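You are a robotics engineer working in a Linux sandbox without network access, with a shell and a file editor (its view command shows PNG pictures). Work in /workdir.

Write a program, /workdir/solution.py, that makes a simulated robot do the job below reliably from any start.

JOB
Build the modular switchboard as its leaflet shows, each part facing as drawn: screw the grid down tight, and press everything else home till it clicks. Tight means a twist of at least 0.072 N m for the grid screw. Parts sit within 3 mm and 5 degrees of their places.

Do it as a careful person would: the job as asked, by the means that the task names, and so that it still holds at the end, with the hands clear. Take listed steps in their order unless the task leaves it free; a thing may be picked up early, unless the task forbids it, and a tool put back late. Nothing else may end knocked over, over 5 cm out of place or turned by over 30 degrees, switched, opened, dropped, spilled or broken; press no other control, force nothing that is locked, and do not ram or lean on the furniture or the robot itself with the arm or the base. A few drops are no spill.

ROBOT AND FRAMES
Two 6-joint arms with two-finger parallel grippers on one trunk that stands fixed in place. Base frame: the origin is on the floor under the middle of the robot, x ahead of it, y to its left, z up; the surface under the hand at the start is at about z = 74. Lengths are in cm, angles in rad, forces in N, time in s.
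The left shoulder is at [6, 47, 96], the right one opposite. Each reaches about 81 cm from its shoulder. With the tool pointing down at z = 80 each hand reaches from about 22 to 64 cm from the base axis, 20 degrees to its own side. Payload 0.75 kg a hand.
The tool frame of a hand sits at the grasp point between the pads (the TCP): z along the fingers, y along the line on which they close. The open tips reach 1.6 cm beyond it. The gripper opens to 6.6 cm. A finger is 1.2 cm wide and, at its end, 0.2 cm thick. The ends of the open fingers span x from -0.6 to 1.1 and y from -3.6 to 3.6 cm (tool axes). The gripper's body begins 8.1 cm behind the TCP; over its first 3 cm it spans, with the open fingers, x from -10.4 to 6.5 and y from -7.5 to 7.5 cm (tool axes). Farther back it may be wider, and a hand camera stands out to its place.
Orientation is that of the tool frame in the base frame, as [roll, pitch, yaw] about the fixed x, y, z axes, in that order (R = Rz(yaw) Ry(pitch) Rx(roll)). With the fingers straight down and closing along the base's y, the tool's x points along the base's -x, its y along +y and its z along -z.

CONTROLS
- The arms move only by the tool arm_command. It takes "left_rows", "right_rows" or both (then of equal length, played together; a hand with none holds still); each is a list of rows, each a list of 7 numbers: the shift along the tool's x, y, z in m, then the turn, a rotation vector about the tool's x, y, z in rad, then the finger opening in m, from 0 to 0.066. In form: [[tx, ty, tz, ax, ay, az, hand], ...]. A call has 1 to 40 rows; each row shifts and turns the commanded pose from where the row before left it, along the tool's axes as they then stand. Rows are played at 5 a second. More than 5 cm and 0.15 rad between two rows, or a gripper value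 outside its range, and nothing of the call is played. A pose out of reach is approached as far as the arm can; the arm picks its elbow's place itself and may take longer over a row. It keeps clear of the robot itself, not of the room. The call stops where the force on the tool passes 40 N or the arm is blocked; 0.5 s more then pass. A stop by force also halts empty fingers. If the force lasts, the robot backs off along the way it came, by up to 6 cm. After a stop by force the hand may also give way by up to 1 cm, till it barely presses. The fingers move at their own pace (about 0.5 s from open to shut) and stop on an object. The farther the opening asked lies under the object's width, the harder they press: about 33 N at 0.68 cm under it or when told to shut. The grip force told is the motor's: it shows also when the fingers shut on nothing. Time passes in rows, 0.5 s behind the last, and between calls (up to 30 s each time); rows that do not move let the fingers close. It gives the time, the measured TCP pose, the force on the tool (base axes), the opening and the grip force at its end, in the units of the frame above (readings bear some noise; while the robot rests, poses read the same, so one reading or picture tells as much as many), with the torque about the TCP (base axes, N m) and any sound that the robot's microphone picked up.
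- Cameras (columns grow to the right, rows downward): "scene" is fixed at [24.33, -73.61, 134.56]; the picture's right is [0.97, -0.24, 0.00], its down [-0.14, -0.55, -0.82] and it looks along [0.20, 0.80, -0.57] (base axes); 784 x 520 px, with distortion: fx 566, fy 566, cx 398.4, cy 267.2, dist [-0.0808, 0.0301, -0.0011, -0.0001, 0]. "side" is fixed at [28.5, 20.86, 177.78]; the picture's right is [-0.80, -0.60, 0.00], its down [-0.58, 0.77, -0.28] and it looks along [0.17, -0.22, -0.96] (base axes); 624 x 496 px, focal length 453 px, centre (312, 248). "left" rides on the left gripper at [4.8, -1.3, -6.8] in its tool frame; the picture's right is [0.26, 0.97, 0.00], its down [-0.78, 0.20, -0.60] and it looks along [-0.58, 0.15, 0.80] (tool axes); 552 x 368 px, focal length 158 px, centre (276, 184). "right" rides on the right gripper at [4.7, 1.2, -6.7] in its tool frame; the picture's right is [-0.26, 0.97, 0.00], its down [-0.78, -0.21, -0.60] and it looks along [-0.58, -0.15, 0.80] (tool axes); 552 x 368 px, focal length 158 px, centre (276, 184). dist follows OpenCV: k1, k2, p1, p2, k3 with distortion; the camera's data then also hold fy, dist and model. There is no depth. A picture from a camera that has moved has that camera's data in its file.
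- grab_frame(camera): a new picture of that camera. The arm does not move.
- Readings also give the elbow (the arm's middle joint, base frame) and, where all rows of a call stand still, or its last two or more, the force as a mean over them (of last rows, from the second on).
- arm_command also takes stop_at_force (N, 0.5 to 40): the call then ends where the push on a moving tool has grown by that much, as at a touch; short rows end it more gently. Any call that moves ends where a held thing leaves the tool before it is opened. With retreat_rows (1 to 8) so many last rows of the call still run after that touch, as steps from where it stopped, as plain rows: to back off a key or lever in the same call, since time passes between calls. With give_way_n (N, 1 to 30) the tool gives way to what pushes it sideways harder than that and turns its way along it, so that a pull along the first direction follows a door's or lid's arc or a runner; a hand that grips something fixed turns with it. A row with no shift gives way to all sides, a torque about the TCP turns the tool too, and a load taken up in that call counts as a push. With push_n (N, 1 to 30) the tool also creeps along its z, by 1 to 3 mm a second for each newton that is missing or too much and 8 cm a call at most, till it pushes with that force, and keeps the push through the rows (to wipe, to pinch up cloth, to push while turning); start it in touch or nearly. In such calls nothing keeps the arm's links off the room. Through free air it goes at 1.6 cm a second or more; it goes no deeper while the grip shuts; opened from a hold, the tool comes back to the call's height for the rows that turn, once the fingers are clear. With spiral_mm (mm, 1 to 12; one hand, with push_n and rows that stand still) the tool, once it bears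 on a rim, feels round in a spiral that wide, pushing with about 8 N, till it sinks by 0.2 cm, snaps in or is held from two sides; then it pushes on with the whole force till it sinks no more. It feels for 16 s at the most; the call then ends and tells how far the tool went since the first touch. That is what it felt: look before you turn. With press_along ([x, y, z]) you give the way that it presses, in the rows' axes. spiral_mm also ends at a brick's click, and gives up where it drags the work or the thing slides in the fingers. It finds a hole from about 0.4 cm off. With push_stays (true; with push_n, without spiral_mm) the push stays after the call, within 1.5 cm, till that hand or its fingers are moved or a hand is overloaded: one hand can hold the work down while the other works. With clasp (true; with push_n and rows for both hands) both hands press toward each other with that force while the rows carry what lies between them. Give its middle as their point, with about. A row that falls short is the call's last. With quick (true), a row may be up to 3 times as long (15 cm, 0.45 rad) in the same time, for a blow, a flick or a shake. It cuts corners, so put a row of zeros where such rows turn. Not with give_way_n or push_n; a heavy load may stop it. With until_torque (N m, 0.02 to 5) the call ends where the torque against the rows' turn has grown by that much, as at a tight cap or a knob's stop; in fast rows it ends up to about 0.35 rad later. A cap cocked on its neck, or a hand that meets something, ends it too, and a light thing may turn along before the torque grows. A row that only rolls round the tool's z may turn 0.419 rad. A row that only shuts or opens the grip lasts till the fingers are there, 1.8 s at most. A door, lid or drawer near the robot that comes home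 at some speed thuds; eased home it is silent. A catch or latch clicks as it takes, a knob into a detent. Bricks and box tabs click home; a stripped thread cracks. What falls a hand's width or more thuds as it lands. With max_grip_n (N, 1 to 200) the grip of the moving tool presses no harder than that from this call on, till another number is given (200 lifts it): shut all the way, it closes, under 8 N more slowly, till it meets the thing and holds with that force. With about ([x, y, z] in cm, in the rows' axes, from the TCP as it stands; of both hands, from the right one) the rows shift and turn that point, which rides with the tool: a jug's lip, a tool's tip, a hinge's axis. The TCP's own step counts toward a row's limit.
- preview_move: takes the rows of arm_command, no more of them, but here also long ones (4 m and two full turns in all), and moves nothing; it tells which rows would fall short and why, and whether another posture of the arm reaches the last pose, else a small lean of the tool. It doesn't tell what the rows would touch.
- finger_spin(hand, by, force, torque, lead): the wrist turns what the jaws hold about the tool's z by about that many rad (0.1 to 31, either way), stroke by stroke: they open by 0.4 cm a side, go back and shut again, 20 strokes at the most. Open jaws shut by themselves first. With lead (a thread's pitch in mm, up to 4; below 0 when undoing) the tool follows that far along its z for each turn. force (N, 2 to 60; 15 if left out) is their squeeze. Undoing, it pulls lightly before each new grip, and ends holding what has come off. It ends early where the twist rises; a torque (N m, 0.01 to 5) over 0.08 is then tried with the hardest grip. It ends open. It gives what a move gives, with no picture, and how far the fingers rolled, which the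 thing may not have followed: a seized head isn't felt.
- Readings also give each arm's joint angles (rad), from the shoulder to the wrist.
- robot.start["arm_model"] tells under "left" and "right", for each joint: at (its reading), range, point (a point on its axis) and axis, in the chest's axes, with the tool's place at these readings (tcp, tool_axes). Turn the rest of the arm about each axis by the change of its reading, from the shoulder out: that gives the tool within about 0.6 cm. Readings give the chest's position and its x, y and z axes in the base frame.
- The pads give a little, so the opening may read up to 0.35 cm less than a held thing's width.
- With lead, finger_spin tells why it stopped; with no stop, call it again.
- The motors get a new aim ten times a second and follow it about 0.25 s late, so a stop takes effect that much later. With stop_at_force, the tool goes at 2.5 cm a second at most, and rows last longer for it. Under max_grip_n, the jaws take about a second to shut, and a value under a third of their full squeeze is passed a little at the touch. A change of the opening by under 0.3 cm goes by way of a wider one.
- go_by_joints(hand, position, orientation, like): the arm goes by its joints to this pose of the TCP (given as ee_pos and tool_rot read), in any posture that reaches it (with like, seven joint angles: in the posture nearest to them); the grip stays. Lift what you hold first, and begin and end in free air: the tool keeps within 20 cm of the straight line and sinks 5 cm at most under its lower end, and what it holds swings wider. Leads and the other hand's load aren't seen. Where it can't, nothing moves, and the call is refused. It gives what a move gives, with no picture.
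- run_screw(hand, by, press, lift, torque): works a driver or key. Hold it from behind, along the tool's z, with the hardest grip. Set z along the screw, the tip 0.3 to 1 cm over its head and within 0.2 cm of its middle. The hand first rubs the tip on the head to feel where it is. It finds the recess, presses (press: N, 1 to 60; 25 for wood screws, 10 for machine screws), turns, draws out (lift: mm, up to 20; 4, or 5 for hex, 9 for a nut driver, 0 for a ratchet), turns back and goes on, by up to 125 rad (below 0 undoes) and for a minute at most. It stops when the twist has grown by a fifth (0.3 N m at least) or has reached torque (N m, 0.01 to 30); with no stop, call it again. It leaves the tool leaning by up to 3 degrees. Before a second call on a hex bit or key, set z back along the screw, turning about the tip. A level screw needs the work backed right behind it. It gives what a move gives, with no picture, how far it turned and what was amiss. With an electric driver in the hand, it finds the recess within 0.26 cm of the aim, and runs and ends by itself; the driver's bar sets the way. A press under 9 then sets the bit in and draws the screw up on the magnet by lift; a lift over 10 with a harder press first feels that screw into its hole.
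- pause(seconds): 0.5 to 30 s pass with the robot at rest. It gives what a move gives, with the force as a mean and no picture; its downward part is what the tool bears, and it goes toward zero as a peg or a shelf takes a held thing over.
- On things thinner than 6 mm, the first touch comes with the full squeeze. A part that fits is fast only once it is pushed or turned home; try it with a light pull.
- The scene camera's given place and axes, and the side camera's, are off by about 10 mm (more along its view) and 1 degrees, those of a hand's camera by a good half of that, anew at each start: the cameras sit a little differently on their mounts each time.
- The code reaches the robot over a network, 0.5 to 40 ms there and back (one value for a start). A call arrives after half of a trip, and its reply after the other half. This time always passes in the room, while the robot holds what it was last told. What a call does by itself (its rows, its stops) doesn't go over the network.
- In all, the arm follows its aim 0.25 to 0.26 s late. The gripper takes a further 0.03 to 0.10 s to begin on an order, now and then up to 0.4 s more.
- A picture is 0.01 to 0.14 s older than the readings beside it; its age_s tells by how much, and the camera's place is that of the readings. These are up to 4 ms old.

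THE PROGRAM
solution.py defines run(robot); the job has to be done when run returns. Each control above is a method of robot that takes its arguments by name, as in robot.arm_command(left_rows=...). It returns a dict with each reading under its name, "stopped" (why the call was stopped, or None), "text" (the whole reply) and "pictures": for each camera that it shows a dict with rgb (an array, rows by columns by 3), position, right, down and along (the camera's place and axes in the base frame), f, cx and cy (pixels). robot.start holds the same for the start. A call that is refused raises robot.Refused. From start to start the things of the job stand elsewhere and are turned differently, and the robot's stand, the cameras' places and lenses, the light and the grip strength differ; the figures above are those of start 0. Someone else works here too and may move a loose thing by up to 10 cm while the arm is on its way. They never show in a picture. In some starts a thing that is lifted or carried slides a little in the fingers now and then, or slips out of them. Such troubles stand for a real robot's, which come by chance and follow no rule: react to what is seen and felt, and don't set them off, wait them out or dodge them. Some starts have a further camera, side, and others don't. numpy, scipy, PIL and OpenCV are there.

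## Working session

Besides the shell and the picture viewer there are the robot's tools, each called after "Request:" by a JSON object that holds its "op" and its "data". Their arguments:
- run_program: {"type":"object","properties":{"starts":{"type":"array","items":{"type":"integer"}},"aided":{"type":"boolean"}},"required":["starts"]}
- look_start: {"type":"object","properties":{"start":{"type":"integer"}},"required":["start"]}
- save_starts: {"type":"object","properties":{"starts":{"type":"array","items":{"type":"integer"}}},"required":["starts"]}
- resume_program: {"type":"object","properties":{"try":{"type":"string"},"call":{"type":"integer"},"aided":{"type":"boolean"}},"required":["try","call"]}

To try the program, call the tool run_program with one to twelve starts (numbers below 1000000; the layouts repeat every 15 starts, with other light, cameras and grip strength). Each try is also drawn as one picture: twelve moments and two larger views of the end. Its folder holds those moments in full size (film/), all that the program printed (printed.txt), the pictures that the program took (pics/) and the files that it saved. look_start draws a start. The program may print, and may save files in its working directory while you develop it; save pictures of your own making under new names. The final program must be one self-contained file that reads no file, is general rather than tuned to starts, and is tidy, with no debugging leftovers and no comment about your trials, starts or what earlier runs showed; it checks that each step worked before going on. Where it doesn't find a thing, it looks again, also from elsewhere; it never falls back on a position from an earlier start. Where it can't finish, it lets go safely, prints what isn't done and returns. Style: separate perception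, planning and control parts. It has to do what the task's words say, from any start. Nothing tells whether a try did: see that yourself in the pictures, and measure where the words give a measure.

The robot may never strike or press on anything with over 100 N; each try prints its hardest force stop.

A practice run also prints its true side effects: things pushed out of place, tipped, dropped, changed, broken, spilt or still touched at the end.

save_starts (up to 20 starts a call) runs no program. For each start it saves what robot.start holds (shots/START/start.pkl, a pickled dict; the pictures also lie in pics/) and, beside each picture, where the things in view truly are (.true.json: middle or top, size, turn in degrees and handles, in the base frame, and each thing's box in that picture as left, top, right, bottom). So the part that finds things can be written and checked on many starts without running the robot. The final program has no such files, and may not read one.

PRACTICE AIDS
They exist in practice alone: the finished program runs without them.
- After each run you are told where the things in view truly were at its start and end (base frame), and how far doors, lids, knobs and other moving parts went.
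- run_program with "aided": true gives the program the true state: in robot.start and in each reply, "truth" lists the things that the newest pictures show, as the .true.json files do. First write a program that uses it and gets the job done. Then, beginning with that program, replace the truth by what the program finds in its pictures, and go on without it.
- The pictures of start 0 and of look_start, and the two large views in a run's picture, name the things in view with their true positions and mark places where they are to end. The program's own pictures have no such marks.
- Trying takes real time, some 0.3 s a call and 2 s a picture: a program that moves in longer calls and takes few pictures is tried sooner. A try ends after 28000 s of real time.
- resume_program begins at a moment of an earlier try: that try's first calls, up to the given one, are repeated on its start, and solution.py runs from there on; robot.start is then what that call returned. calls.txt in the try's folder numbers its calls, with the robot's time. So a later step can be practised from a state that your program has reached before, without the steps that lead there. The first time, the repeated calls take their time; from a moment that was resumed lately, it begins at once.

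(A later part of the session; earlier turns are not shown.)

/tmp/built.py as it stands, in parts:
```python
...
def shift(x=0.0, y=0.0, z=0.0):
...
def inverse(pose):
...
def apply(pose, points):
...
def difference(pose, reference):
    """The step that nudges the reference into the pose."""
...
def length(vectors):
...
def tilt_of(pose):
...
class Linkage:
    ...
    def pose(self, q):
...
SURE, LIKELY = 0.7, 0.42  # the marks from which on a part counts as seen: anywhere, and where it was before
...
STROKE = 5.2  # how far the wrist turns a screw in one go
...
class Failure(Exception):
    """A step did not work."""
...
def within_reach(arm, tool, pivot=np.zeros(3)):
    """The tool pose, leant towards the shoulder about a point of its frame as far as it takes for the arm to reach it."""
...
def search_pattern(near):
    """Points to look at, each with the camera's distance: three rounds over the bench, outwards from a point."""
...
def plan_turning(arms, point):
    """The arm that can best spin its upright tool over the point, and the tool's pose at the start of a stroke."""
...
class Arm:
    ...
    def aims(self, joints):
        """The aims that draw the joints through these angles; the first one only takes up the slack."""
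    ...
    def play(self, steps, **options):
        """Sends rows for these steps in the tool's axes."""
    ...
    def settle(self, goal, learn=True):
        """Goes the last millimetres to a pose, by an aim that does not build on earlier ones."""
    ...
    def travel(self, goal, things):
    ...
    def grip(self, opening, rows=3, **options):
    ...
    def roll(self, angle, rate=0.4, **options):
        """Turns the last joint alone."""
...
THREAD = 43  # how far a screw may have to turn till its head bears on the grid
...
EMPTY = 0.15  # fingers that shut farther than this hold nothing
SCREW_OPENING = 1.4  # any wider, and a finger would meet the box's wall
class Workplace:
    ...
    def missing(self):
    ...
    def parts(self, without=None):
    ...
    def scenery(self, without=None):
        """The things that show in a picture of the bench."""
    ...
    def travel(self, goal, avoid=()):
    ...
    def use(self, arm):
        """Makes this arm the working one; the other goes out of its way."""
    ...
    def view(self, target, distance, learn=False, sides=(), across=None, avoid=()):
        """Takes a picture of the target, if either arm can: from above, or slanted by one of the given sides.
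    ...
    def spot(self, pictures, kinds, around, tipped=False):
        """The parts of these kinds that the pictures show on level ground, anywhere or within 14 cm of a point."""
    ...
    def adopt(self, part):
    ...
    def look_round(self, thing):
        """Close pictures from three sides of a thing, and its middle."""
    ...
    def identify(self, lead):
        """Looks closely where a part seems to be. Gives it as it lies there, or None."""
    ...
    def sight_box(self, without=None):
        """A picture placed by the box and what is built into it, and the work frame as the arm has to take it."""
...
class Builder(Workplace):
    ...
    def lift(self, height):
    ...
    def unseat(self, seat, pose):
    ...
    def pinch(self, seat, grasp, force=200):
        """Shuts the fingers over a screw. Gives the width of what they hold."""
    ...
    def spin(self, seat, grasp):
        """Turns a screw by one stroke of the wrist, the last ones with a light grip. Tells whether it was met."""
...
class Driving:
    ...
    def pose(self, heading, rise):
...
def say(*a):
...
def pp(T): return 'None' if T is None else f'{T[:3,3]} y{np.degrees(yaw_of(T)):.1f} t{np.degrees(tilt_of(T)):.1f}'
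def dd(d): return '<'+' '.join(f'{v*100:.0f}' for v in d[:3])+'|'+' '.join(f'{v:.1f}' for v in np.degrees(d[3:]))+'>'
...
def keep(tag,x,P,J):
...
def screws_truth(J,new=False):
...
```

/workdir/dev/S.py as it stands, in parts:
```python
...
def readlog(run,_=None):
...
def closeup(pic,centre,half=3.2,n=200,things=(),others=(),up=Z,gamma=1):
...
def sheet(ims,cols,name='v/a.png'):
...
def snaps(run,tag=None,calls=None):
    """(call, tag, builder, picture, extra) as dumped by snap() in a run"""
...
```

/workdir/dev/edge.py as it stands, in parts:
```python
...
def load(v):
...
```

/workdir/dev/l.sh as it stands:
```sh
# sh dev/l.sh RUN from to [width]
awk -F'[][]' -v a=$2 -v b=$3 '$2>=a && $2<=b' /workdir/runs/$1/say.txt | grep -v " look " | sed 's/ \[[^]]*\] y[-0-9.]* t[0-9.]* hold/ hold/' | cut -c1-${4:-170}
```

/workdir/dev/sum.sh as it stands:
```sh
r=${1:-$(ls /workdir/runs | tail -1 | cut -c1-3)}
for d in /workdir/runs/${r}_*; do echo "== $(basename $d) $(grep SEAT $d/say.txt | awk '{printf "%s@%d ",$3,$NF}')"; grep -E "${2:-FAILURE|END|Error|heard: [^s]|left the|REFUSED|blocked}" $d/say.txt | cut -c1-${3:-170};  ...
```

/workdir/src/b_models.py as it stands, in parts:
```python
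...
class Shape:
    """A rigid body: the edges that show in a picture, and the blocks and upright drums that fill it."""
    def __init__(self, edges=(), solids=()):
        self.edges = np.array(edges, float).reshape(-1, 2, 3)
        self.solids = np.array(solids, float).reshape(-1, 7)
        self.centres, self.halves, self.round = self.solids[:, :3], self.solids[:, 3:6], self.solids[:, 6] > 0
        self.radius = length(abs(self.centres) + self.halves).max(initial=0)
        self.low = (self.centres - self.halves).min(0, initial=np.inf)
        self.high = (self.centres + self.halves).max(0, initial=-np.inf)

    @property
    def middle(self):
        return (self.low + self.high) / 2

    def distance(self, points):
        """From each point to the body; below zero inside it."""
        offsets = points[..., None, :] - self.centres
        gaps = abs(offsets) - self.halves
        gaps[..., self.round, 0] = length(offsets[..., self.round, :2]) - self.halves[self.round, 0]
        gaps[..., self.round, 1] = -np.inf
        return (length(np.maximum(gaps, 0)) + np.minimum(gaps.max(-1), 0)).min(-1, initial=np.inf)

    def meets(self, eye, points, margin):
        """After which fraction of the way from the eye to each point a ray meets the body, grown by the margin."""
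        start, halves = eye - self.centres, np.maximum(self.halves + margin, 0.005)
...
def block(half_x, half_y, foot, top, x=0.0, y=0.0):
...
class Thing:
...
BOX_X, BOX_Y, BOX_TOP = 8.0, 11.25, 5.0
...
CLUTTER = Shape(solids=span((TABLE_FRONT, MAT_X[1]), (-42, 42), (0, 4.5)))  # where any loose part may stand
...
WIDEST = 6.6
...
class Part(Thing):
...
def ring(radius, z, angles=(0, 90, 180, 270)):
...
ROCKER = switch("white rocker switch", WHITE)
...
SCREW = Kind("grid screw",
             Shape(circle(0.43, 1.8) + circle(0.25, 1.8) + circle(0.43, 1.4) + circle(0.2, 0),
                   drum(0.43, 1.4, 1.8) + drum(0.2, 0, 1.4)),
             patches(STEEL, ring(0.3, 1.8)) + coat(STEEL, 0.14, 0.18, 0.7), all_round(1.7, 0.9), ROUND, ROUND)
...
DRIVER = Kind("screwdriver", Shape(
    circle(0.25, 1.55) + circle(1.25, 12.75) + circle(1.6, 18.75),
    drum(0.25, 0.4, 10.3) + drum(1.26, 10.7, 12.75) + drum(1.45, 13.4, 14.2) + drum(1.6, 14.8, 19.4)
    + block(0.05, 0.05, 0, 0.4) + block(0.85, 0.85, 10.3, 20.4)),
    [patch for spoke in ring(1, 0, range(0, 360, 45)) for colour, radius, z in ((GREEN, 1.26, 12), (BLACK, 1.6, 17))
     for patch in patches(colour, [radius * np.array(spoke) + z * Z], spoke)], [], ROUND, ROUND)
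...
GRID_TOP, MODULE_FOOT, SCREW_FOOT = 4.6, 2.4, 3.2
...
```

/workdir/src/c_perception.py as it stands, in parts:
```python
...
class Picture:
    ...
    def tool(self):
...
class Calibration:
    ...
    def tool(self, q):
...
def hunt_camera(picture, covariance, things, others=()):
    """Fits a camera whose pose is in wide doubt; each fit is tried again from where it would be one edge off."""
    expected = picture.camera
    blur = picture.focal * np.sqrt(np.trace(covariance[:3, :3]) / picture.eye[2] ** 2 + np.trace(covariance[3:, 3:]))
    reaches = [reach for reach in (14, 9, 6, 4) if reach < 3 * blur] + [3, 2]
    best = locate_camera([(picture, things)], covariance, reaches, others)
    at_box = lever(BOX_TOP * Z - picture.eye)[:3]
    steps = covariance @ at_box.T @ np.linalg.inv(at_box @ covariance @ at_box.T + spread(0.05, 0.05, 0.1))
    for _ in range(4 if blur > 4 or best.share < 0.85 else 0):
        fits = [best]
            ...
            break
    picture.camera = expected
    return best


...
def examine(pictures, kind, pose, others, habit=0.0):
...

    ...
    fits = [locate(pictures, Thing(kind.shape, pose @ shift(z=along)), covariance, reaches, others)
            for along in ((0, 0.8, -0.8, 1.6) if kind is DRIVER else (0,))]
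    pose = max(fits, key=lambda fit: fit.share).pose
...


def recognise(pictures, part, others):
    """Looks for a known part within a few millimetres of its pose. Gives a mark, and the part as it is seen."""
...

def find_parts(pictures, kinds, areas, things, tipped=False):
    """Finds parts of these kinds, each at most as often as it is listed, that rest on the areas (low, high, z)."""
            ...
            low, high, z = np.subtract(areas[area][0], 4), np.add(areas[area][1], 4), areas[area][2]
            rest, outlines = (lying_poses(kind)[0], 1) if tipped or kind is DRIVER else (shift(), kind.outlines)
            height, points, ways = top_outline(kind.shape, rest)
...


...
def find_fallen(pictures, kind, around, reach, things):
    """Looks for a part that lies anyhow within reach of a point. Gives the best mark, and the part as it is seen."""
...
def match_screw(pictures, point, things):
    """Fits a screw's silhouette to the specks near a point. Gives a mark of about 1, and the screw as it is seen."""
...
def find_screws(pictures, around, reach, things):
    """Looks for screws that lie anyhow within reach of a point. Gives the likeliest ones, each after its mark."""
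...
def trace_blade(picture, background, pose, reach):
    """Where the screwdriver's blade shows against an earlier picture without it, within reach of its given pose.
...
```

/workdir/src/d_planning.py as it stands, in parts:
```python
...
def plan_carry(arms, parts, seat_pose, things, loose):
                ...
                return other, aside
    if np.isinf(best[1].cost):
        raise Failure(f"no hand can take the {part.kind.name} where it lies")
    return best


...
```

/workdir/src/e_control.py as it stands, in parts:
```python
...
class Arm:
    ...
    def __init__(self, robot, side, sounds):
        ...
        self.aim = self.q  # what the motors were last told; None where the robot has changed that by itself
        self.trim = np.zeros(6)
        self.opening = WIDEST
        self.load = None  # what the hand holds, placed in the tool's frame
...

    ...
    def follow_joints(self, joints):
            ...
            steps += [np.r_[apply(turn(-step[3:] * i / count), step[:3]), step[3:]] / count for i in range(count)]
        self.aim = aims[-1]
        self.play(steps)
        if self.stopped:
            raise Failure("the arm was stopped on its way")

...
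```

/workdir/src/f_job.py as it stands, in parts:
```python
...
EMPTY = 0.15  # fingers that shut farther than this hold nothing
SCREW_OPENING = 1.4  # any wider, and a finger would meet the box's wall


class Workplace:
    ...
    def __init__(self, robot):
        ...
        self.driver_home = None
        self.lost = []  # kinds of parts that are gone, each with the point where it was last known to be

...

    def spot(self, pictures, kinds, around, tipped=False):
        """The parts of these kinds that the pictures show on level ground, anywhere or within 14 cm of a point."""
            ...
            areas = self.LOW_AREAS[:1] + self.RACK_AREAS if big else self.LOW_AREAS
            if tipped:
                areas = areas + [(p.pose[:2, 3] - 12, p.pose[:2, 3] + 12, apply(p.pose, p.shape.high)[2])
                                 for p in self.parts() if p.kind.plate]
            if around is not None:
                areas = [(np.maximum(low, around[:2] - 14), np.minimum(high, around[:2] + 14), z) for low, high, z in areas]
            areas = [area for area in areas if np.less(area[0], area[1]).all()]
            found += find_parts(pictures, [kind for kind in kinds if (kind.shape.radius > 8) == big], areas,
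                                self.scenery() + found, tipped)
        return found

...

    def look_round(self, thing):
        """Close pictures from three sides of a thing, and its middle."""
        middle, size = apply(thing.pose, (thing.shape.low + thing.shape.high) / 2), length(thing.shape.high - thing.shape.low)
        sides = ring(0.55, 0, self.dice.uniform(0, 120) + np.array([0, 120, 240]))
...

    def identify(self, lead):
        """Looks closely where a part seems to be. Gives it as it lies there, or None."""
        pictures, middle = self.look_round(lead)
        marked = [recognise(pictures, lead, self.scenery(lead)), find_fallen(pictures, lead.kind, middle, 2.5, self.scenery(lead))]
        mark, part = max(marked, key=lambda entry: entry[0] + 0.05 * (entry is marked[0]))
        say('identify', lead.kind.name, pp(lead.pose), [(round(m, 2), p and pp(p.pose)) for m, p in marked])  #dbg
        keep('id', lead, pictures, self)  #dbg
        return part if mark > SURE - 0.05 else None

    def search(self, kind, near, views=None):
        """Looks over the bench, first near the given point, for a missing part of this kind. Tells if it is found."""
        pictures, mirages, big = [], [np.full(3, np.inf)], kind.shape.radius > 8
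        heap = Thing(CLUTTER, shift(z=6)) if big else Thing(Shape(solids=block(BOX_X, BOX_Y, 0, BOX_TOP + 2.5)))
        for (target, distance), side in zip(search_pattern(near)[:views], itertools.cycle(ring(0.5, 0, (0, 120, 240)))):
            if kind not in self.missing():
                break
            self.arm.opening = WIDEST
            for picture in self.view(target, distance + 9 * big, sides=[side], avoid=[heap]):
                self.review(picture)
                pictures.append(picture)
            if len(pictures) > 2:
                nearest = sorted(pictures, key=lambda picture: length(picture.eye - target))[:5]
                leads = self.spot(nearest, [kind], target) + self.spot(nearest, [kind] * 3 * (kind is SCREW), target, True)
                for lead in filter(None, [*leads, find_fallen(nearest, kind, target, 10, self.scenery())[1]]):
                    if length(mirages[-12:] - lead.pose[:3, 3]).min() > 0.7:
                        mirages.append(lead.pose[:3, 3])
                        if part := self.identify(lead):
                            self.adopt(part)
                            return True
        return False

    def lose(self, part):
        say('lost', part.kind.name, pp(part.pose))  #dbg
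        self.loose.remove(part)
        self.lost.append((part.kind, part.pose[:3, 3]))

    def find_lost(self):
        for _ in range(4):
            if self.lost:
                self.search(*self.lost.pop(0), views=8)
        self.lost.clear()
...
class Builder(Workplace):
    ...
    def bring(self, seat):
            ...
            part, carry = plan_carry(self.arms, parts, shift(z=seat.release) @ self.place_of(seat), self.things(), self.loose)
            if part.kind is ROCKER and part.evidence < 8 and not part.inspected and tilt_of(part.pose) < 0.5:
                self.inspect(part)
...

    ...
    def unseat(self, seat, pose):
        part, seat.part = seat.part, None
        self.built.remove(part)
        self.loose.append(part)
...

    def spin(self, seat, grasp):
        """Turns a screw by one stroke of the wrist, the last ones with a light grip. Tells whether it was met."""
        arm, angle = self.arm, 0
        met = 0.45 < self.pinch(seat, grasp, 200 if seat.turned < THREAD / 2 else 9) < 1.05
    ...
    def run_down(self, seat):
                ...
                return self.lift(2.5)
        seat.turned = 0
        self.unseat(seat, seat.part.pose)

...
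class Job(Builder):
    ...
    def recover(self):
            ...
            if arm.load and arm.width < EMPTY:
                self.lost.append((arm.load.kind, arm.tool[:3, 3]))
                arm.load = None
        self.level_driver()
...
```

```bash
cd /workdir && cat > /tmp/a.py <<'EOF'
from dev.ed import sub
sub('f','''        self.lost = []  # kinds of parts that are gone, each with the point where it was last known to be''','''        self.lost = []  # parts that are gone, in the poses in which they were last known to be''')
sub('f','''    def spot(self, pictures, kinds, around, tipped=False):''','''    def spot(self, pictures, kinds, around):''')
sub('f','''            if tipped:
                areas = areas + [(p.pose[:2, 3] - 12, p.pose[:2, 3] + 12, apply(p.pose, p.shape.high)[2])
                                 for p in self.parts() if p.kind.plate]
''','')
sub('f','''            found += find_parts(pictures, [kind for kind in kinds if (kind.shape.radius > 8) == big], areas,
                                self.scenery() + found, tipped)''','''            wanted = [kind for kind in kinds if (kind.shape.radius > 8) == big]
            found += find_parts(pictures, wanted, areas, self.scenery() + found)''')
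sub('c','''def find_parts(pictures, kinds, areas, things, tipped=False):''','''def find_parts(pictures, kinds, areas, things):''')
sub('c','''if tipped or kind is DRIVER else''','''if kind is DRIVER else''')
sub('f','''    def look_round(self, thing):
...
    def review(self, picture):''','''    def identify(self, lead):
        """Looks closely, from three sides, where a part seems to be. Gives it as it lies there, or None."""
        distance, things = 12.5 + 0.4 * length(lead.shape.high - lead.shape.low), self.scenery()
        sides = ring(0.55, 0, self.dice.uniform(0, 120) + np.array([0, 120, 240]))
        pictures = sum((self.view(lead.middle, distance, sides=[side], avoid=[lead]) for side in sides), [])
        marked = [recognise(pictures, lead, things), match_screw(pictures, lead.middle, things) if lead.kind is SCREW
                  else find_fallen(pictures, lead.kind, lead.middle, 2.5, things)]
        say('identify', lead.kind.name, pp(lead.pose), [(round(m, 2), p and pp(p.pose)) for m, p in marked])  #dbg
        keep('id', lead, pictures, self)  #dbg
        mark, part = max(marked, key=lambda entry: entry[0] + 0.05 * (entry is marked[0]))
        return part if mark > SURE + (0.08 if lead.kind is SCREW else -0.05) else None

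    def leads(self, pictures, part, around):
        """Poses near a point in which the pictures may show the lost part."""
        things = self.scenery()
        yield from self.spot(pictures, [part.kind], around)
        marked = [recognise(pictures, part, things)] if length(part.middle - around) < 10 else []
        if part.kind is SCREW:
            marked += [(mark - 0.3, screw) for mark, screw in find_screws(pictures, around, 10, things)[:2]]
        else:
            marked.append(find_fallen(pictures, part.kind, around, 10, things))
        yield from (seen for mark, seen in marked if mark > LIKELY)

    def search(self, part, views=None):
        """Looks over the bench for a lost part, outwards from where it was. Tells whether it is found."""
        pictures, mirages, big = [], [np.full(3, np.inf)], part.shape.radius > 8
        heap = Thing(CLUTTER, shift(z=6)) if big else Thing(Shape(solids=block(BOX_X, BOX_Y, 0, BOX_TOP + 2.5)))
        for (target, distance), side in zip(search_pattern(part.middle)[:views], itertools.cycle(ring(0.5, 0, (0, 120, 240)))):
            if part.kind not in self.missing():
                break
            self.arm.opening = WIDEST
            for picture in self.view(target, distance + 9 * big, sides=[side], avoid=[heap]):
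                self.review(picture)
                pictures.append(picture)
            nearest = sorted(pictures, key=lambda picture: length(picture.eye - target))[:5]
            for lead in self.leads(nearest, part, target) if len(pictures) > 2 else ():
                if length(mirages[-12:] - lead.middle).min() > 0.7:
                    mirages.append(lead.middle)
                    if found := self.identify(lead):
                        self.adopt(found)
                        return True
        return False

    def lose(self, part):
        say('lost', part.kind.name, pp(part.pose))  #dbg
        self.loose.remove(part)
        self.lost.append(part)

    def supply(self, kind):
        """The loose parts of this kind. Whatever has gone astray is searched for first, as it may be in the way."""
        for _ in range(4):
            if self.lost:
                self.search(self.lost.pop(0), views=8)
        self.lost.clear()
        if not any(part.kind is kind for part in self.loose) and not self.search(Part(kind, self.arm.tool)):
            raise Failure(f"the {kind.name} is nowhere to be seen")
        return [part for part in self.loose if part.kind is kind]

    def review(self, picture):''')
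sub('f','''                self.lost.append((arm.load.kind, arm.tool[:3, 3]))
''','''                self.lost.append(Part(arm.load.kind, arm.wake @ arm.load.pose))
''')
sub('e','''        self.aim = aims[-1]
        self.play(steps)
        if self.stopped:
            raise''','''        self.aim, self.way = aims[-1], np.array([self.q, *joints])
        self.play(steps)
        if self.stopped:
            raise''')
sub('e','''        self.trim = np.zeros(6)
''','''        self.way = self.q[None]  # the joint angles along its latest move
        self.trim = np.zeros(6)
''')
sub('e','''    @property
    def rest(self):''','''    @property
    def wake(self):
        """The tool's pose a moment before it came to rest."""
        return self.calibration.tool(self.way[max(length(self.way - self.q).argmin() - 2, 0)])

    @property
    def rest(self):''')
sub('d','''    if np.isinf(best[1].cost):
        raise Failure(f"no hand can take the {part.kind.name} where it lies")
    return best
''','''    return best
''')
sub('f','''            if part.kind is ROCKER and part.evidence < 8 and not part.inspected and tilt_of(part.pose) < 0.5:''','''            if np.isinf(carry.cost):
                self.lose(part)
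                raise Failure(f"no hand can take the {part.kind.name} where it lies")
            if part.kind is ROCKER and part.evidence < 8 and not part.inspected and tilt_of(part.pose) < 0.5:''')
sub('f','''    def spin(self, seat, grasp):
...
            proud = self.pinch(''','''    def spin(self, seat, grasp, opening):
        """Turns a screw by one stroke of the wrist, the last ones with a light grip. Tells whether it was met."""
        arm, angle = self.arm, 0
        met = 0.6 < self.pinch(seat, grasp, 200 if seat.turned < THREAD / 2 else 9) < 1.05
        if met:
            before = arm.q[5]
            arm.roll(STROKE, until_torque=0.2)
            angle = abs(arm.q[5] - before)
            resists = arm.stopped or arm.width < EMPTY
            seat.turned += max(angle, STROKE / 2) + 2 * STROKE * bool(resists and seat.turned > 0.7 * THREAD)
        say('stroke', self.d[:3], angle, bool(arm.stopped), 'w', arm.width, arm.force[2], arm.torque[2], screws_truth(self))  #dbg
        arm.grip(opening)
        self.lift(1.3)
        arm.roll(-angle)
        return met

    def start_thread(self, seat, grasp):
        """Gives a planted screw its first turns and a light pull. One that comes along is the hand's load again."""
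        arm, screw = self.arm, seat.part
        for _ in range(2):
            self.spin(seat, grasp, WIDE_PINCH)
        if not any(self.pinch(seat, grasp, 5) > 2 * EMPTY or arm.grip(WIDE_PINCH) for _ in range(2)):
            self.unseat(seat, None)
        start = arm.tool
        arm.settle(shift(z=1.1) @ start, learn=False)
        say('pull', dd(difference(arm.tool, start)), arm.width, arm.force, screws_truth(self))  #dbg
        if arm.width > 2 * EMPTY and arm.tool[2, 3] > start[2, 3] + 0.85:
            arm.grip(0, max_grip_n=200)
            arm.settle(shift(z=2.2) @ start, learn=False)
            say('pull', dd(difference(arm.tool, start)), arm.width, arm.force, screws_truth(self))  #dbg
            if arm.width > 2 * EMPTY:
                self.built.remove(screw)
                screw.pose, seat.part, seat.turned = inverse(grasp) @ shift(z=0.8) @ seat.pose, None, 0
                arm.load, arm.purchase, arm.holds = screw, screw.pose, [screw.pose]
                raise Failure("the screw does not take its thread")
        arm.grip(SCREW_OPENING)

    def run_down(self, seat):
        """Spins the screw in till the fingers shut on nothing just over its seated head, and leaves it slack."""
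        arm, start = plan_turning(self.arms, [*seat.pose[:2, 3], GRID_TOP + 0.13])
        grasp, misses = start @ shift(-0.15), 0
        self.use(arm).opening = WIDE_PINCH if seat.turned < 3 * STROKE else SCREW_OPENING
        self.travel(within_reach(arm, shift(z=1.8) @ grasp))
        if seat.turned < 3 * STROKE:
            self.start_thread(seat, shift(z=BOX_TOP - GRID_TOP) @ grasp)
        for extra in range(0, 10, 2):
            while seat.turned < THREAD + extra * STROKE:
                misses = 0 if self.spin(seat, grasp, SCREW_OPENING) else misses + 1
                if misses > 5:
                    self.unseat(seat, None)
            proud = self.pinch(''')
sub('f','''        seat.turned = 0
        self.unseat(seat, seat.part.pose)''','''        self.unseat(seat, seat.part.pose)''')
sub('f','''        part, seat.part = seat.part, None
''','''        part, seat.part, seat.turned = seat.part, None, 0
''')
sub('f','''SCREW_OPENING = 1.4  # any wider, and a finger would meet the box's wall
''','''SCREW_OPENING = 1.4  # any wider, and a finger would meet the box's wall
WIDE_PINCH = 2.6  # the opening over the wall, which takes in a screw that leans
''')
EOF
python3 - < /tmp/a.py; python3 dev/build.py; grep -n "stroke" runs/057_start*/say.txt | awk '{print $0}' | sed 's/.*w \([0-9.]*\) .*/\1/' | sort | uniq -c | sort -k2 -n | awk '{printf "%s:%s ",$2,$1}'; sh dev/sum.sh 057 FAILURE 110 | head -90
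```

```text
3061 lines
0.0:17 0.58:1 0.7:2 0.71:1 0.73:1 0.74:4 0.75:6 0.76:6 0.77:16 0.78:70 0.79:1 0.8:18 0.81:5 == 057_start45 0@0 1@180 2@516 3@596 4@643 5@839 6@1020 7@1183 8@1293 9@1457 10@1622 11@1755 12@1875 13@2001 14@2045 15@2135 16@2188 17@2256 18@2313 19@2355 
[224] FAILURE the arm was stopped on its way
[941] FAILURE the fingers missed the screwdriver
[953] FAILURE the fingers missed the screwdriver
[965] FAILURE the fingers missed the screwdriver
[977] FAILURE the fingers missed the screwdriver
[1122] FAILURE something keeps the hand from the white rocker switch
[1253] FAILURE the white rocker switch is not where it was
[1663] FAILURE the cover plate does not sit in its place
[1724] LAST FAILURE the cover plate does not sit in its place
== 057_start46 0@0 1@214 
[154] FAILURE the arm was stopped on its way
[231] FAILURE the blue neutral bar does not sit in its place
[297] FAILURE the blue neutral bar does not sit in its place
[366] FAILURE the blue neutral bar does not sit in its place
[435] FAILURE the blue neutral bar does not sit in its place
[495] FAILURE the blue neutral bar does not sit in its place
[560] FAILURE the blue neutral bar does not sit in its place
[622] FAILURE the blue neutral bar does not sit in its place
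== 057_start48 0@0 1@190 2@255 3@384 4@427 5@593 6@763 7@1537 
[525] FAILURE something keeps the hand from the screwdriver
[681] FAILURE something keeps the hand from the screwdriver
[709] FAILURE something keeps the hand from the screwdriver
[740] FAILURE something keeps the hand from the screwdriver
[771] FAILURE something keeps the hand from the screwdriver
[799] FAILURE something keeps the hand from the screwdriver
[1005] FAILURE the screwdriver's tip is not to be seen
[1032] FAILURE the arm was stopped on its way
[1306] LAST FAILURE the screwdriver is nowhere to be seen
== 057_start49 0@0 1@177 2@281 
[186] FAILURE no hand can take the green earth bar where it lies
[187] FAILURE no hand can take the green earth bar where it lies
[188] FAILURE no hand can take the green earth bar where it lies
[189] FAILURE no hand can take the green earth bar where it lies
[190] FAILURE no hand can take the green earth bar where it lies
[191] FAILURE no hand can take the green earth bar where it lies
[192] FAILURE no hand can take the green earth bar where it lies
[193] FAILURE no hand can take the green earth bar where it lies
== 057_start50 0@0 1@179 2@238 3@273 4@357 5@526 6@680 7@843 8@975 9@1009 10@1113 11@1189 12@1254 13@1337 14@1380 15@1419 16@1455 17@1525 18@1566 19@1605 
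[211] FAILURE the module grid has shifted in the fingers
[799] FAILURE the white rocker switch has shifted in the fingers
[1185] FAILURE the arm was stopped on its way
[1459] FAILURE the cover plate is nowhere to be seen
[1713] FAILURE the cover plate is nowhere to be seen
[1967] FAILURE the cover plate is nowhere to be seen
[2221] FAILURE the cover plate is nowhere to be seen
== 057_start52 0@0 1@184 2@258 3@336 4@369 5@533 6@730 7@874 8@992 9@1026 10@1067 11@1103 12@1134 13@1206 14@1278 15@1311 16@1389 17@1488 18@1573 19@1647 20@1700 
[175] FAILURE the green earth bar is not where it was
[1067] FAILURE the white rocker switch has shifted in the fingers
[1122] FAILURE the grey bell push or a part beside it lies otherwise than it seemed
== 057_start53 0@0 1@183 2@305 3@338 4@378 5@550 
[384] FAILURE the grid screw is not where it was
[391] FAILURE no hand can take the grid screw where it lies
[392] FAILURE no hand can take the grid screw where it lies
[393] FAILURE no hand can take the grid screw where it lies
[394] FAILURE no hand can take the grid screw where it lies
[395] FAILURE no hand can take the grid screw where it lies
[396] FAILURE no hand can take the grid screw where it lies
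[397] FAILURE no hand can take the grid screw where it lies
== 057_start54 0@0 1@209 2@245 3@292 4@327 5@500 6@692 7@848 8@971 9@1005 10@1121 11@1172 12@1276 13@1324 14@1369 15@1444 16@1545 17@1630 18@1673 19@1714 20@1783 
[837] FAILURE the white rocker switch is not where it was
[1046] FAILURE the socket has shifted in the fingers
[1412] FAILURE the regulator knob does not sit in its place
[1694] FAILURE the regulator knob is nowhere to be seen
[1956] FAILURE the regulator knob is nowhere to be seen
== 057_start56 0@0 1@182 2@428 3@552 4@582 5@726 
[506] FAILURE the grid screw has shifted in the fingers
[525] FAILURE the grid screw is not where it was
[562] FAILURE no hand can take the grid screw where it lies
[563] FAILURE no hand can take the grid screw where it lies
[564] FAILURE no hand can take the grid screw where it lies
[565] FAILURE no hand can take the grid screw where it lies
[566] FAILURE no hand can take the grid screw where it lies
[567] FAILURE no hand can take the grid screw where it lies
== 057_start57 0@0 1@183 2@267 3@346 4@373 5@598 6@940 7@1143 8@1411 9@1445 10@1548 11@1580 12@1645 13@1695 14@1749 15@1785 16@1823 17@1918 18@1986 19@2063 20@2274 
[476] FAILURE the grid screw has shifted in the fingers
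[850] FAILURE the screwdriver's tip is not to be seen
[1097] FAILURE the white rocker switch or a part beside it lies otherwise than it seemed
[1293] FAILURE the cream blank has shifted in the fingers
== 057_start58 0@0 1@184 2@240 3@273 4@319 5@497 
[437] FAILURE the arm was stopped on its way
[469] FAILURE no hand can take the grid screw where it lies
[470] FAILURE no hand can take the grid screw where it lies
[471] FAILURE no hand can take the grid screw where it lies
[472] FAILURE no hand can take the grid screw where it lies
[473] FAILURE no hand can take the grid screw where it lies
[474] FAILURE no hand can take the grid screw where it lies
[475] FAILURE no hand can take the grid screw where it lies
== 057_start59 0@0 1@200 2@240 3@308 4@346 5@489 6@689 7@1241 8@1368 9@1424 10@1533 11@1608 12@1649 13@1719 14@1751 15@1794 16@1835 17@1898 18@2018 19@2050 20@2108 
[501] FAILURE something keeps the hand from the screwdriver
```

```bash
cd /workdir && cat > /tmp/a.py <<'EOF'
from dev.ed import sub
sub('f','''        for _ in range(2):
            self.spin(seat, grasp, WIDE_PINCH)
        if not any(self.pinch(seat, grasp, 5) > 2 * EMPTY or arm.grip(WIDE_PINCH) for _ in range(2)):
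            self.unseat(seat, None)
        start = arm.tool
        arm.settle(shift(z=1.1) @ start, learn=False)
        say('pull', dd(difference(arm.tool, start)), arm.width, arm.force, screws_truth(self))  #dbg
        if arm.width > 2 * EMPTY and arm.tool[2, 3] > start[2, 3] + 0.85:
            arm.grip(0, max_grip_n=200)
            arm.settle(shift(z=2.2) @ start, learn=False)
            say('pull', dd(difference(arm.tool, start)), arm.width, arm.force, screws_truth(self))  #dbg
            if arm.width > 2 * EMPTY:
                self.built.remove(screw)
                screw.pose, seat.part, seat.turned = inverse(grasp) @ shift(z=0.8) @ seat.pose, None, 0
                arm.load, arm.purchase, arm.holds = screw, screw.pose, [screw.pose]
                raise Failure("the screw does not take its thread")
        arm.grip(SCREW_OPENING)
''','''        if not sum(self.spin(seat, grasp, WIDE_PINCH) for _ in range(2)):
            self.unseat(seat, None)
        self.pinch(seat, grasp, 8)
        for goal in [shift(z=height) @ arm.tool for height in (1.1, 2.2)]:
            arm.settle(goal, learn=False)
            say('pull', dd(difference(arm.tool, goal)), arm.width, arm.force, screws_truth(self))  #dbg
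            if arm.width < 2 * EMPTY or arm.tool[2, 3] < goal[2, 3] - 0.3:
                arm.aim = None
                return arm.grip(SCREW_OPENING)
        self.built.remove(screw)
        screw.pose, seat.part, seat.turned = inverse(grasp) @ shift(z=0.8) @ seat.pose, None, 0
        arm.load, arm.purchase, arm.holds = screw, screw.pose, [screw.pose]
        raise Failure("the screw does not take its thread")
'''.replace('''                arm.aim = None
''',''))
EOF
python3 - < /tmp/a.py; python3 dev/build.py; sh dev/l.sh 057_start48 930 1035 190 | grep -v turn; sh dev/l.sh 057_start57 780 900 190 | grep -v turn; cat dev/obs.py
```

```text
3056 lines
[944] SEAT 7 tighten a grid screw call 944 t 1537.3
[956] head [0.01 9.01 4.97] 44 65 [array([6., -8., 12.]), array([-11., -14., 9.])]
[963] tip 0.84 3.2 <7 16 3|0.4 -0.7 -0.0> [0.1 0.17 3.25] 0.93 243 251
[970] tip 0.84 1.6 <-1 7 -1|-0.5 0.1 0.0> [-0.08 0.01 1.53] 0.94 401 411
[977] tip 0.84 0.8 <1 -7 -7|0.0 0.5 -0.0> [0.03 -0.01 0.69] 0.86 248 252
[998] friction [0.14 0.11 0.12 0.1 0.04 0.11 0.07 0.01 0.07 -0.02 0. 0.01 0.06 0.05 0.11 0.08 0.12 0.08 0.11 0.15 0.1 ]
[1005] FAILURE the screwdriver's tip is not to be seen
[1018] set down <-1 -4 -8|-0.1 -0.3 -0.2> [5.2 -2.2 -4.6]
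[1020] PLAN driver -19.98 [-4. 13.13 2.95] [[-1. 0. 0. ] [15.84 0. 0.38]] [0.37 0.45 1.98 0.16 0.69 1.86]
[1023] confirm screwdriver 1.0 <-1 -5 -7|-0.8 0.7 -1.2> 0.0
[1026] confirm screwdriver 1.0 <-3 -0 -7|0.1 -0.1 0.1> 0.0
[1028] at <1 -1 0|0.0 0.1 -0.1> [-4.6 1.5 0.9]
[1031] held 58 76 <-0 -5 8|-0.2 -0.4 -0.1> w 3.15
[1032] ! w 0.0 stopped in row 11 (left hand): the held thing left the tool
[1032] FAILURE the arm was stopped on its way
[789] SEAT 7 tighten a grid screw call 789 t 1143.4
[801] head [0.01 9.01 5.01] 33 46 [array([-15., -14., 10.]), array([11., -16., 13.])]
[808] tip 0.84 3.2 <-36 0 -20|-1.2 2.4 0.0> [-0.37 -0.02 2.98] 0.94 223 236
[815] tip 0.84 1.6 <-14 4 -9|-0.1 0.5 -0.0> [-0.16 0.02 1.49] 0.91 245 263
[822] tip 0.84 0.8 <-0 5 3|-0.1 0.2 -0.0> [0.02 -0.07 0.84] 0.87 235 246
[843] friction [0.1 0.13 0.12 0.13 0.14 0.09 0.09 0.01 0.08 0.03 0.05 0.06 0.04 0.07 0.1 0.11 0.12 0.13 0.13 0.1 0.11]
[850] FAILURE the screwdriver's tip is not to be seen
[863] set down <-5 -4 22|0.1 -0.1 -0.2> [-10.8 5.6 7.5]
[865] PLAN driver -17.25 [15.33 -9.67 0.73] [[-1. 0. 0. ] [15.84 0. 0.38]] [0.55 1. 0.92 -0.1 1.2 2.14]
[868] confirm screwdriver 0.74 <-27 -29 -6|0.9 0.1 -1.4> 0.0
[871] confirm screwdriver 0.74 <-5 -0 -3|-0.1 0.1 -0.1> 0.0
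[873] at <3 -1 0|-0.0 0.0 0.3> [-2.4 1.6 1. ]
[876] held 59 79 <8 -23 36|-0.7 -1.3 -0.6> w 3.25
[888] head [0.01 9.01 4.99] 34 45 [array([-15., -14., 10.]), array([11., -16., 13.])]
[895] tip 0.84 3.2 <12 -13 -1|-1.4 1.0 0.0> [0.05 -0.12 3.1 ] 0.73 232 244
from dev.S import *
ims=[]
for i,t,J,p,x in snaps(sys.argv[1],'obs'):
    ims.append(label(closeup(p,np.array([0,9*np.sign(x[1,3]) if x is not None else -9,5.3]),1.2,180,gamma=.8),i))
sheet(ims[-32:],8)
```

```bash
cd /workdir && cat dev/show.py; sed -n '/^def snaps/,/^def /p;/^def readlog/,/^def /p;/^def sheet/,/^def /p;/^def closeup/,/^def /p;/^class Replayer/,/^def /p' dev/S.py; sed -n '1002,1006p' runs/057_start48/calls.txt | cut -c1-80; python3 -m dev.show 057_start48:956,1005 057_start57:801,850
```

```text
from dev.S import *
import dev.S as S;S._SAY[0]=''
ims=[];sc=1.0
for a in sys.argv[1:]:
    if ':' not in a: sc=float(a);continue
    run,c=a.split(':');done=set();names=[l.split()[-1] for l in open(f'/workdir/runs/{run}/calls.txt')];LG=readlog(run,False);cs=[next(j for j in range(i,len(LG)) if LG[j][0]=='grab_frame') for i in map(int,c.split(','))];got={}
    for i,t,J,p,x in snaps(run,None,cs):
        if i in done: continue
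        done.add(i);L=J.arm.load
        if t=='confirm':
            m,s=examine([p],x.kind,x.pose,[J.box,*J.parts(x)]);im=overlay(p,[s or x],[J.box,*J.parts(x)],sc);txt=f'{m:.2f} col {colour_miss([p],s or x,[]):.2f}'
        elif t=='hold':
            f=locate_held(p,L.shape,J.arm.holds)[0];im=overlay(p,[Thing(L.shape,p.tool@f.pose)],[],sc);txt=f'{f.found}/{f.sought}'
        else:
            try: q,_=J.sight_box(x)
            except Failure: q=p
            H=[Thing(L.shape,q.tool@L.pose)] if L else [];im=overlay(q,[J.box,*J.built]+H,[],sc);txt=f'{J.fit.found}/{J.fit.sought}' if J.fit else ''
        got[i]=label(im,f'{run} {i} {t} {txt}')
    LG=readlog(run)
    ims+=[got[i] if i in got else label(cv2.resize(list(LG[i][2]['pictures'].values())[0]['rgb'],None,fx=sc,fy=sc),i) for i in cs]
sheet(ims,min(len(ims),int(1660//ims[0].shape[1])))
def readlog(run,_=None):
    f=open(glob.glob(f'/workdir/runs/{run}*/log.pkl')[0] if '_' not in run else f'/workdir/runs/{run}/log.pkl','rb');out=[]
    while True:
        try: n,kw,r=pickle.load(f)
        except EOFError: return out
        if n!='start' and isinstance(r,dict):
            if r.get('pictures'): r['pictures']={k:Lazy(v) for k,v in r['pictures'].items()}
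        out.append((n,kw,r))
def overlay(pic,things,others=(),sc=2,fingers=False):
def closeup(pic,centre,half=3.2,n=200,things=(),others=(),up=Z,gamma=1):
    a=unit(np.array(centre,float)-pic.eye);r=unit(np.cross(a,up+[1e-3,0,0]));d=np.cross(a,r);D=length(centre-pic.eye)
    g=lattice(*[np.linspace(-half,half,n)]*2);px=pic.project(centre+g[:,:1]*d+g[:,1:]*r).reshape(n,n,2).astype(np.float32)
    im=cv2.remap(pic.raw if hasattr(pic,'raw') else np.clip(pic.rgb,0,255).astype(np.uint8),px,None,cv2.INTER_CUBIC)
    if gamma!=1: im=(255*(im/255.)**gamma).astype(np.uint8)
    for t in things:
        q=edge_points(pic,t,[o for o in (*things,*others) if o is not t],2)[0]-pic.eye
        for v in (np.c_[q@r,q@d]/(q@a)[:,None]*D/half+1)*(n-1)/2: cv2.circle(im,tuple(np.round(v*16).astype(int)),10,(0,255,255),-1,cv2.LINE_AA,4)
    return im
def sheet(ims,cols,name='v/a.png'):
def sheet(ims,cols,name='v/a.png'):
    ims=list(ims)+[0*ims[0]]*(-len(ims)%cols)
    cv2.imwrite('/workdir/'+name,np.vstack([np.hstack(ims[i:i+cols]) for i in range(0,len(ims),cols)])[...,::-1])
def label(im,s):
class Replayer(Recorder):
    class Refused(Exception): pass
    def __init__(s,LG,i): s.LG,s.i=LG,i;s.start=LG[0][2];s.truth=None;s.moved=0;s.last=LG[i][2]
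    def __getattr__(s,name):
        def call(**kw):
            s.i+=1
            if s.i>=len(s.LG) or s.LG[s.i][0]!=name: raise Done(s.i)
            r=s.LG[s.i][2]
            if isinstance(r,str): raise s.Refused(r)
            if r.get('truth'): s.truth=r['truth']
            return r
        return call
def seat_calls(run):
def snaps(run,tag=None,calls=None):
    """(call, tag, builder, picture, extra) as dumped by snap() in a run"""
    LG=readlog(run);f=open(f'/workdir/runs/{run}/snaps.pkl','rb')
    while True:
        try: i,t,blob=pickle.load(f)
        except EOFError: return
        if (tag and t!=tag) or (calls is not None and i not in calls): continue
        R=Replayer(LG,i-1);u=pickle.Unpickler(io.BytesIO(blob));u.persistent_load=lambda k:R if k=='robot' else None if k=='none' else eval(k);J,x=u.load()
        p=J.arm.picture();p.raw=LG[i][2]['pictures'][J.arm.side]['rgb'];p.truth=R.truth;p.origin=origin(J.arm);R.i-=1
        yield i,t,J,p,x
def helds(kind=None):
1002 1621.7 s grab_frame
1003 1628.0 s arm_command
1004 1628.8 s go_by_joints
1005 1628.9 s grab_frame
1006 1630.1 s arm_command
```

View /workdir/v/a.png

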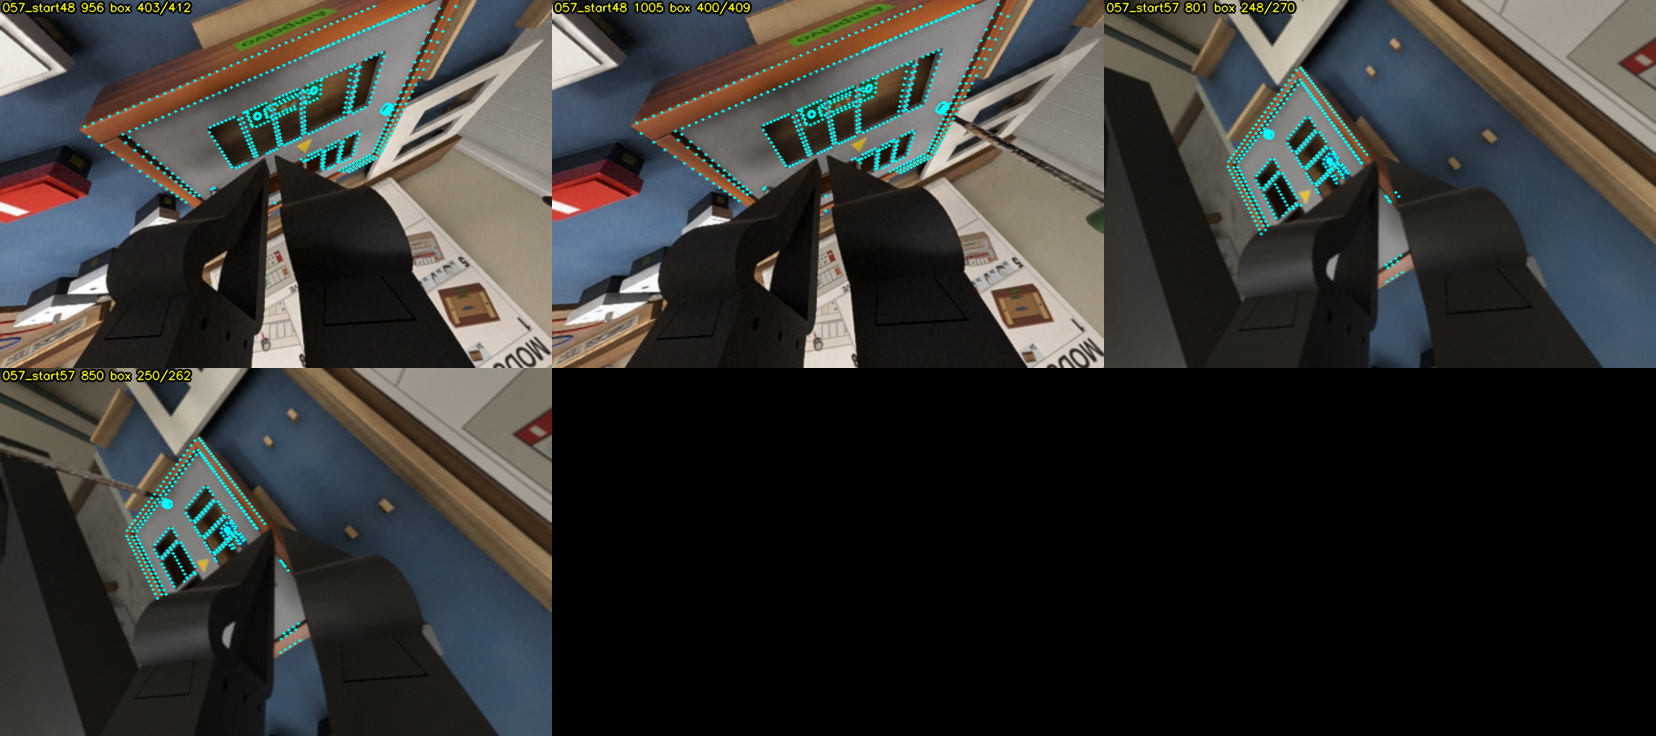

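```bash
cd /workdir && cat > /tmp/a.py <<'EOF'
from dev.S import *
import dev.S as S;S._SAY[0]=''
ims=[]
for run,bg,cs in (('057_start48',(953,956),(1002,1005)),('057_start57',(798,801),(847,850))):
    P={}
    for i,t,J,p,x in snaps(run,None,[*bg,*cs]):
        if t=='box': P[i]=J.sight_box(x)[0]
        if t=='obs': E=x
    for b,c in zip(bg,cs):
        r=trace_blade(P[c],P[b],E,1.4);ch,m,s,row,line=trace_blade.seen;print(run,c,m,s,r and r[0]-E[:3,3])
        im=np.dstack([np.uint8(np.clip(ch*255,0,255))]*3);im[row,:20]=255,0,0;ims.append(np.ascontiguousarray(im[:160][::-1,:160]));ims.append(closeup(P[c],E[:3,3],2.4,160))
sheet([cv2.resize(i,None,fx=1.3,fy=1.3) for i in ims],8)
EOF
python3 - < /tmp/a.py
```

```text
057_start48 1002 0.48567438 0.10269677 None
057_start48 1005 0.92204225 0.306686 [ 0.14 -0.11  0.24]
057_start57 847 0.55118734 0.23054361 None
057_start57 850 0.90828705 0.20103577 [ 0.32  0.22 -0.12]
```

View /workdir/v/a.png

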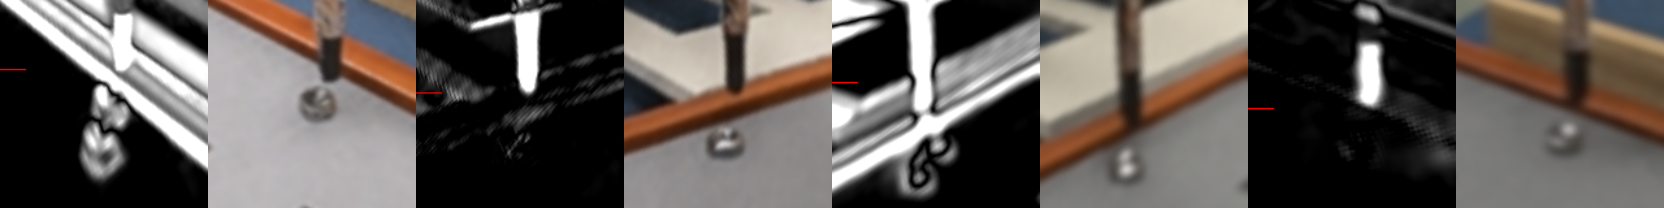

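```bash
cd /workdir && cat > /tmp/a.py <<'EOF'
from dev.S import *
import dev.S as S;S._SAY[0]=''
ims=[]
for run,a,b in (('057_start48',950,1005),('057_start57',795,850)):
    for i,t,J,p,x in snaps(run,'box',range(a,b+1)):
        q,fr=J.sight_box(x);print(run,i,J.fit.found,J.fit.sought,round(J.fit.score),q.eye,dd(difference(fr@shift(0,9,5),shift(0,9,5))),J.arm.q)
EOF
python3 - < /tmp/a.py; sed -n '/^def locate_camera/,/^def find_mount/p' src/c_perception.py
```

```text
057_start48 953 251 255 1 [ 6.    0.76 17.07] <-11 12 -0|-0.2 0.0 0.0> [0.73 1.01 0.83 0.64 0.93 2.1 ]
057_start48 956 403 412 1 [-10.76  -5.16  14.21] <-3 14 2|-0.0 -0.0 -0.1> [ 0.92  0.61  1.49 -0.13  0.56  0.94]
057_start48 960 397 410 1 [-10.71  -5.09  14.24] <-9 7 -1|-0.1 -0.0 -0.0> [ 0.92  0.61  1.49 -0.13  0.56  0.94]
057_start48 963 243 251 1 [ 6.14  0.78 17.2 ] <-10 11 -1|-0.1 0.1 0.0> [0.73 1.01 0.82 0.64 0.93 2.11]
057_start48 967 249 254 1 [ 6.16  0.78 17.18] <-13 9 1|-0.2 0.1 0.1> [0.73 1.01 0.82 0.64 0.93 2.11]
057_start48 970 401 411 1 [-10.75  -5.24  14.19] <-4 13 -0|-0.1 0.0 -0.0> [ 0.92  0.61  1.5  -0.12  0.56  0.93]
057_start48 974 409 415 1 [-10.71  -5.19  14.2 ] <-10 6 -4|-0.1 0.1 -0.0> [ 0.92  0.61  1.5  -0.12  0.56  0.93]
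057_start48 977 248 252 1 [ 6.02  0.77 17.11] <-13 9 -3|-0.2 0.1 -0.0> [0.73 1.01 0.84 0.64 0.92 2.11]
057_start48 1002 170 235 0 [ 5.97  1.08 17.02] <-2 -21 5|0.0 -0.3 0.1> [0.73 1.01 0.84 0.64 0.92 2.11]
057_start48 1005 400 409 1 [-10.65  -5.3   14.09] <-5 12 -1|-0.0 -0.0 -0.1> [ 0.92  0.61  1.5  -0.14  0.56  0.95]
057_start57 798 235 245 1 [-15.41  -4.65  15.08] <-19 13 7|0.1 0.1 0.4> [ 1.19  0.69  1.33 -0.31  0.67  1.75]
057_start57 801 248 270 1 [10.9  -7.28 17.91] <-19 7 -5|-0.1 -0.1 0.0> [0.81 0.96 0.9  0.53 0.7  2.6 ]
057_start57 805 235 280 1 [10.8  -7.36 17.82] <-18 19 16|0.3 -0.1 0.3> [0.81 0.96 0.9  0.53 0.7  2.6 ]
057_start57 808 223 236 1 [-15.49  -4.51  15.11] <-16 9 6|0.2 0.1 0.4> [ 1.19  0.7   1.32 -0.3   0.68  1.74]
057_start57 812 232 243 1 [-15.47  -4.6   15.11] <-20 19 4|0.2 0.2 0.4> [ 1.19  0.7   1.32 -0.3   0.68  1.74]
057_start57 815 245 263 1 [10.97 -7.26 18.09] <-21 7 1|0.0 -0.1 0.1> [0.81 0.96 0.9  0.53 0.69 2.6 ]
057_start57 819 244 262 1 [10.98 -7.24 18.09] <-25 3 -0|-0.0 -0.1 0.2> [0.81 0.96 0.9  0.53 0.69 2.6 ]
057_start57 822 235 246 1 [-15.43  -4.65  14.95] <-15 9 7|0.1 0.0 0.4> [ 1.19  0.7   1.33 -0.31  0.68  1.75]
057_start57 847 118 232 0 [-15.7   -4.25  15.04] <7 -38 -18|-0.5 0.1 0.5> [ 1.19  0.7   1.33 -0.31  0.68  1.75]
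057_start57 850 250 262 1 [10.82 -7.24 18.09] <-22 8 -2|0.0 -0.2 0.1> [0.81 0.96 0.9  0.54 0.69 2.59]
def locate_camera(sights, covariance, reaches, others=()):
    """Fits the pose of the camera, the same in all the sights, to things whose places are known."""
    camera = sights[0][0].camera
    riding = [(picture, [Thing(t.shape, inverse(camera) @ t.pose) for t in things]) for picture, things in sights]
    fit = fit_edges(riding, camera, covariance, reaches, others)
    return replace(fit, pose=camera @ inverse(fit.pose) @ camera)


def hunt_camera(picture, covariance, things, others=()):
    """Fits a camera whose pose is in wide doubt; each fit is tried again from where it would be one edge off."""
    expected = picture.camera
    blur = picture.focal * np.sqrt(np.trace(covariance[:3, :3]) / picture.eye[2] ** 2 + np.trace(covariance[3:, 3:]))
    reaches = [reach for reach in (14, 9, 6, 4) if reach < 3 * blur] + [3, 2]
    best = locate_camera([(picture, things)], covariance, reaches, others)
    at_box = lever(BOX_TOP * Z - picture.eye)[:3]
    steps = covariance @ at_box.T @ np.linalg.inv(at_box @ covariance @ at_box.T + spread(0.05, 0.05, 0.1))
    for _ in range(4 if blur > 4 or best.share < 0.85 else 0):
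        fits = [best]
        for step in np.r_[steps.T, -steps.T] * np.tile([1, 1, 1.5], 2)[:, None]:
            picture.camera = nudged(best.pose, step)
            fits.append(locate_camera([(picture, things)], covariance, (6, 4, 3, 2), others))
        best = max(fits, key=lambda fit: fit.score + 0.01 * (fit is best))
        if best is fits[0]:
            break
    picture.camera = expected
    return best


def place_camera(picture, covariance, things, others, load):
    """Fits the camera to near things, whose edges may lie close together or behind the load in the hand."""
    expected, best = picture.camera, None
    for x, y in ((0, 0), (0.25, 0), (-0.25, 0), (0, 0.25), (0, -0.25)):
        picture.camera = shift(x, y) @ expected
        for reaches, margin in (((6, 4, 3), 0.2), ((2, 2), 0.1)):
            held = [Thing(load.shape.grown(margin), picture.tool @ load.pose)] if load else []
            fit = locate_camera([(picture, things)], covariance, reaches, others + held)
            picture.camera = fit.pose
        if best is None or fit.share > best.share + 0.03:
            best = fit
        if best.share > 0.92:
            break
    return best


def find_mount(pictures):
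```

```bash
cd /workdir && cat > /tmp/a.py <<'EOF'
from dev.S import *
import dev.S as S;S._SAY[0]=''
ims=[]
for run,a,b in (('057_start48',977,1002),('057_start57',822,847)):
    LG=readlog(run);A,B=[LG[i][2]['pictures']['right']['rgb'] for i in (a,b)]
    print([LG[i][2]['right_ee_pos'] for i in (a,b)],[LG[i][2]['right_contact_force'] for i in (a,b)],[LG[i][2]['chest position'] for i in (a,b)])
    ims+=[A,B,np.uint8(np.clip(3*abs(A*1.-B),0,255))]
sheet(ims,3)
EOF
python3 - < /tmp/a.py
```

```text
Traceback (most recent call last):
  File "<stdin>", line 6, in <module>
KeyError: 'right_ee_pos'
```

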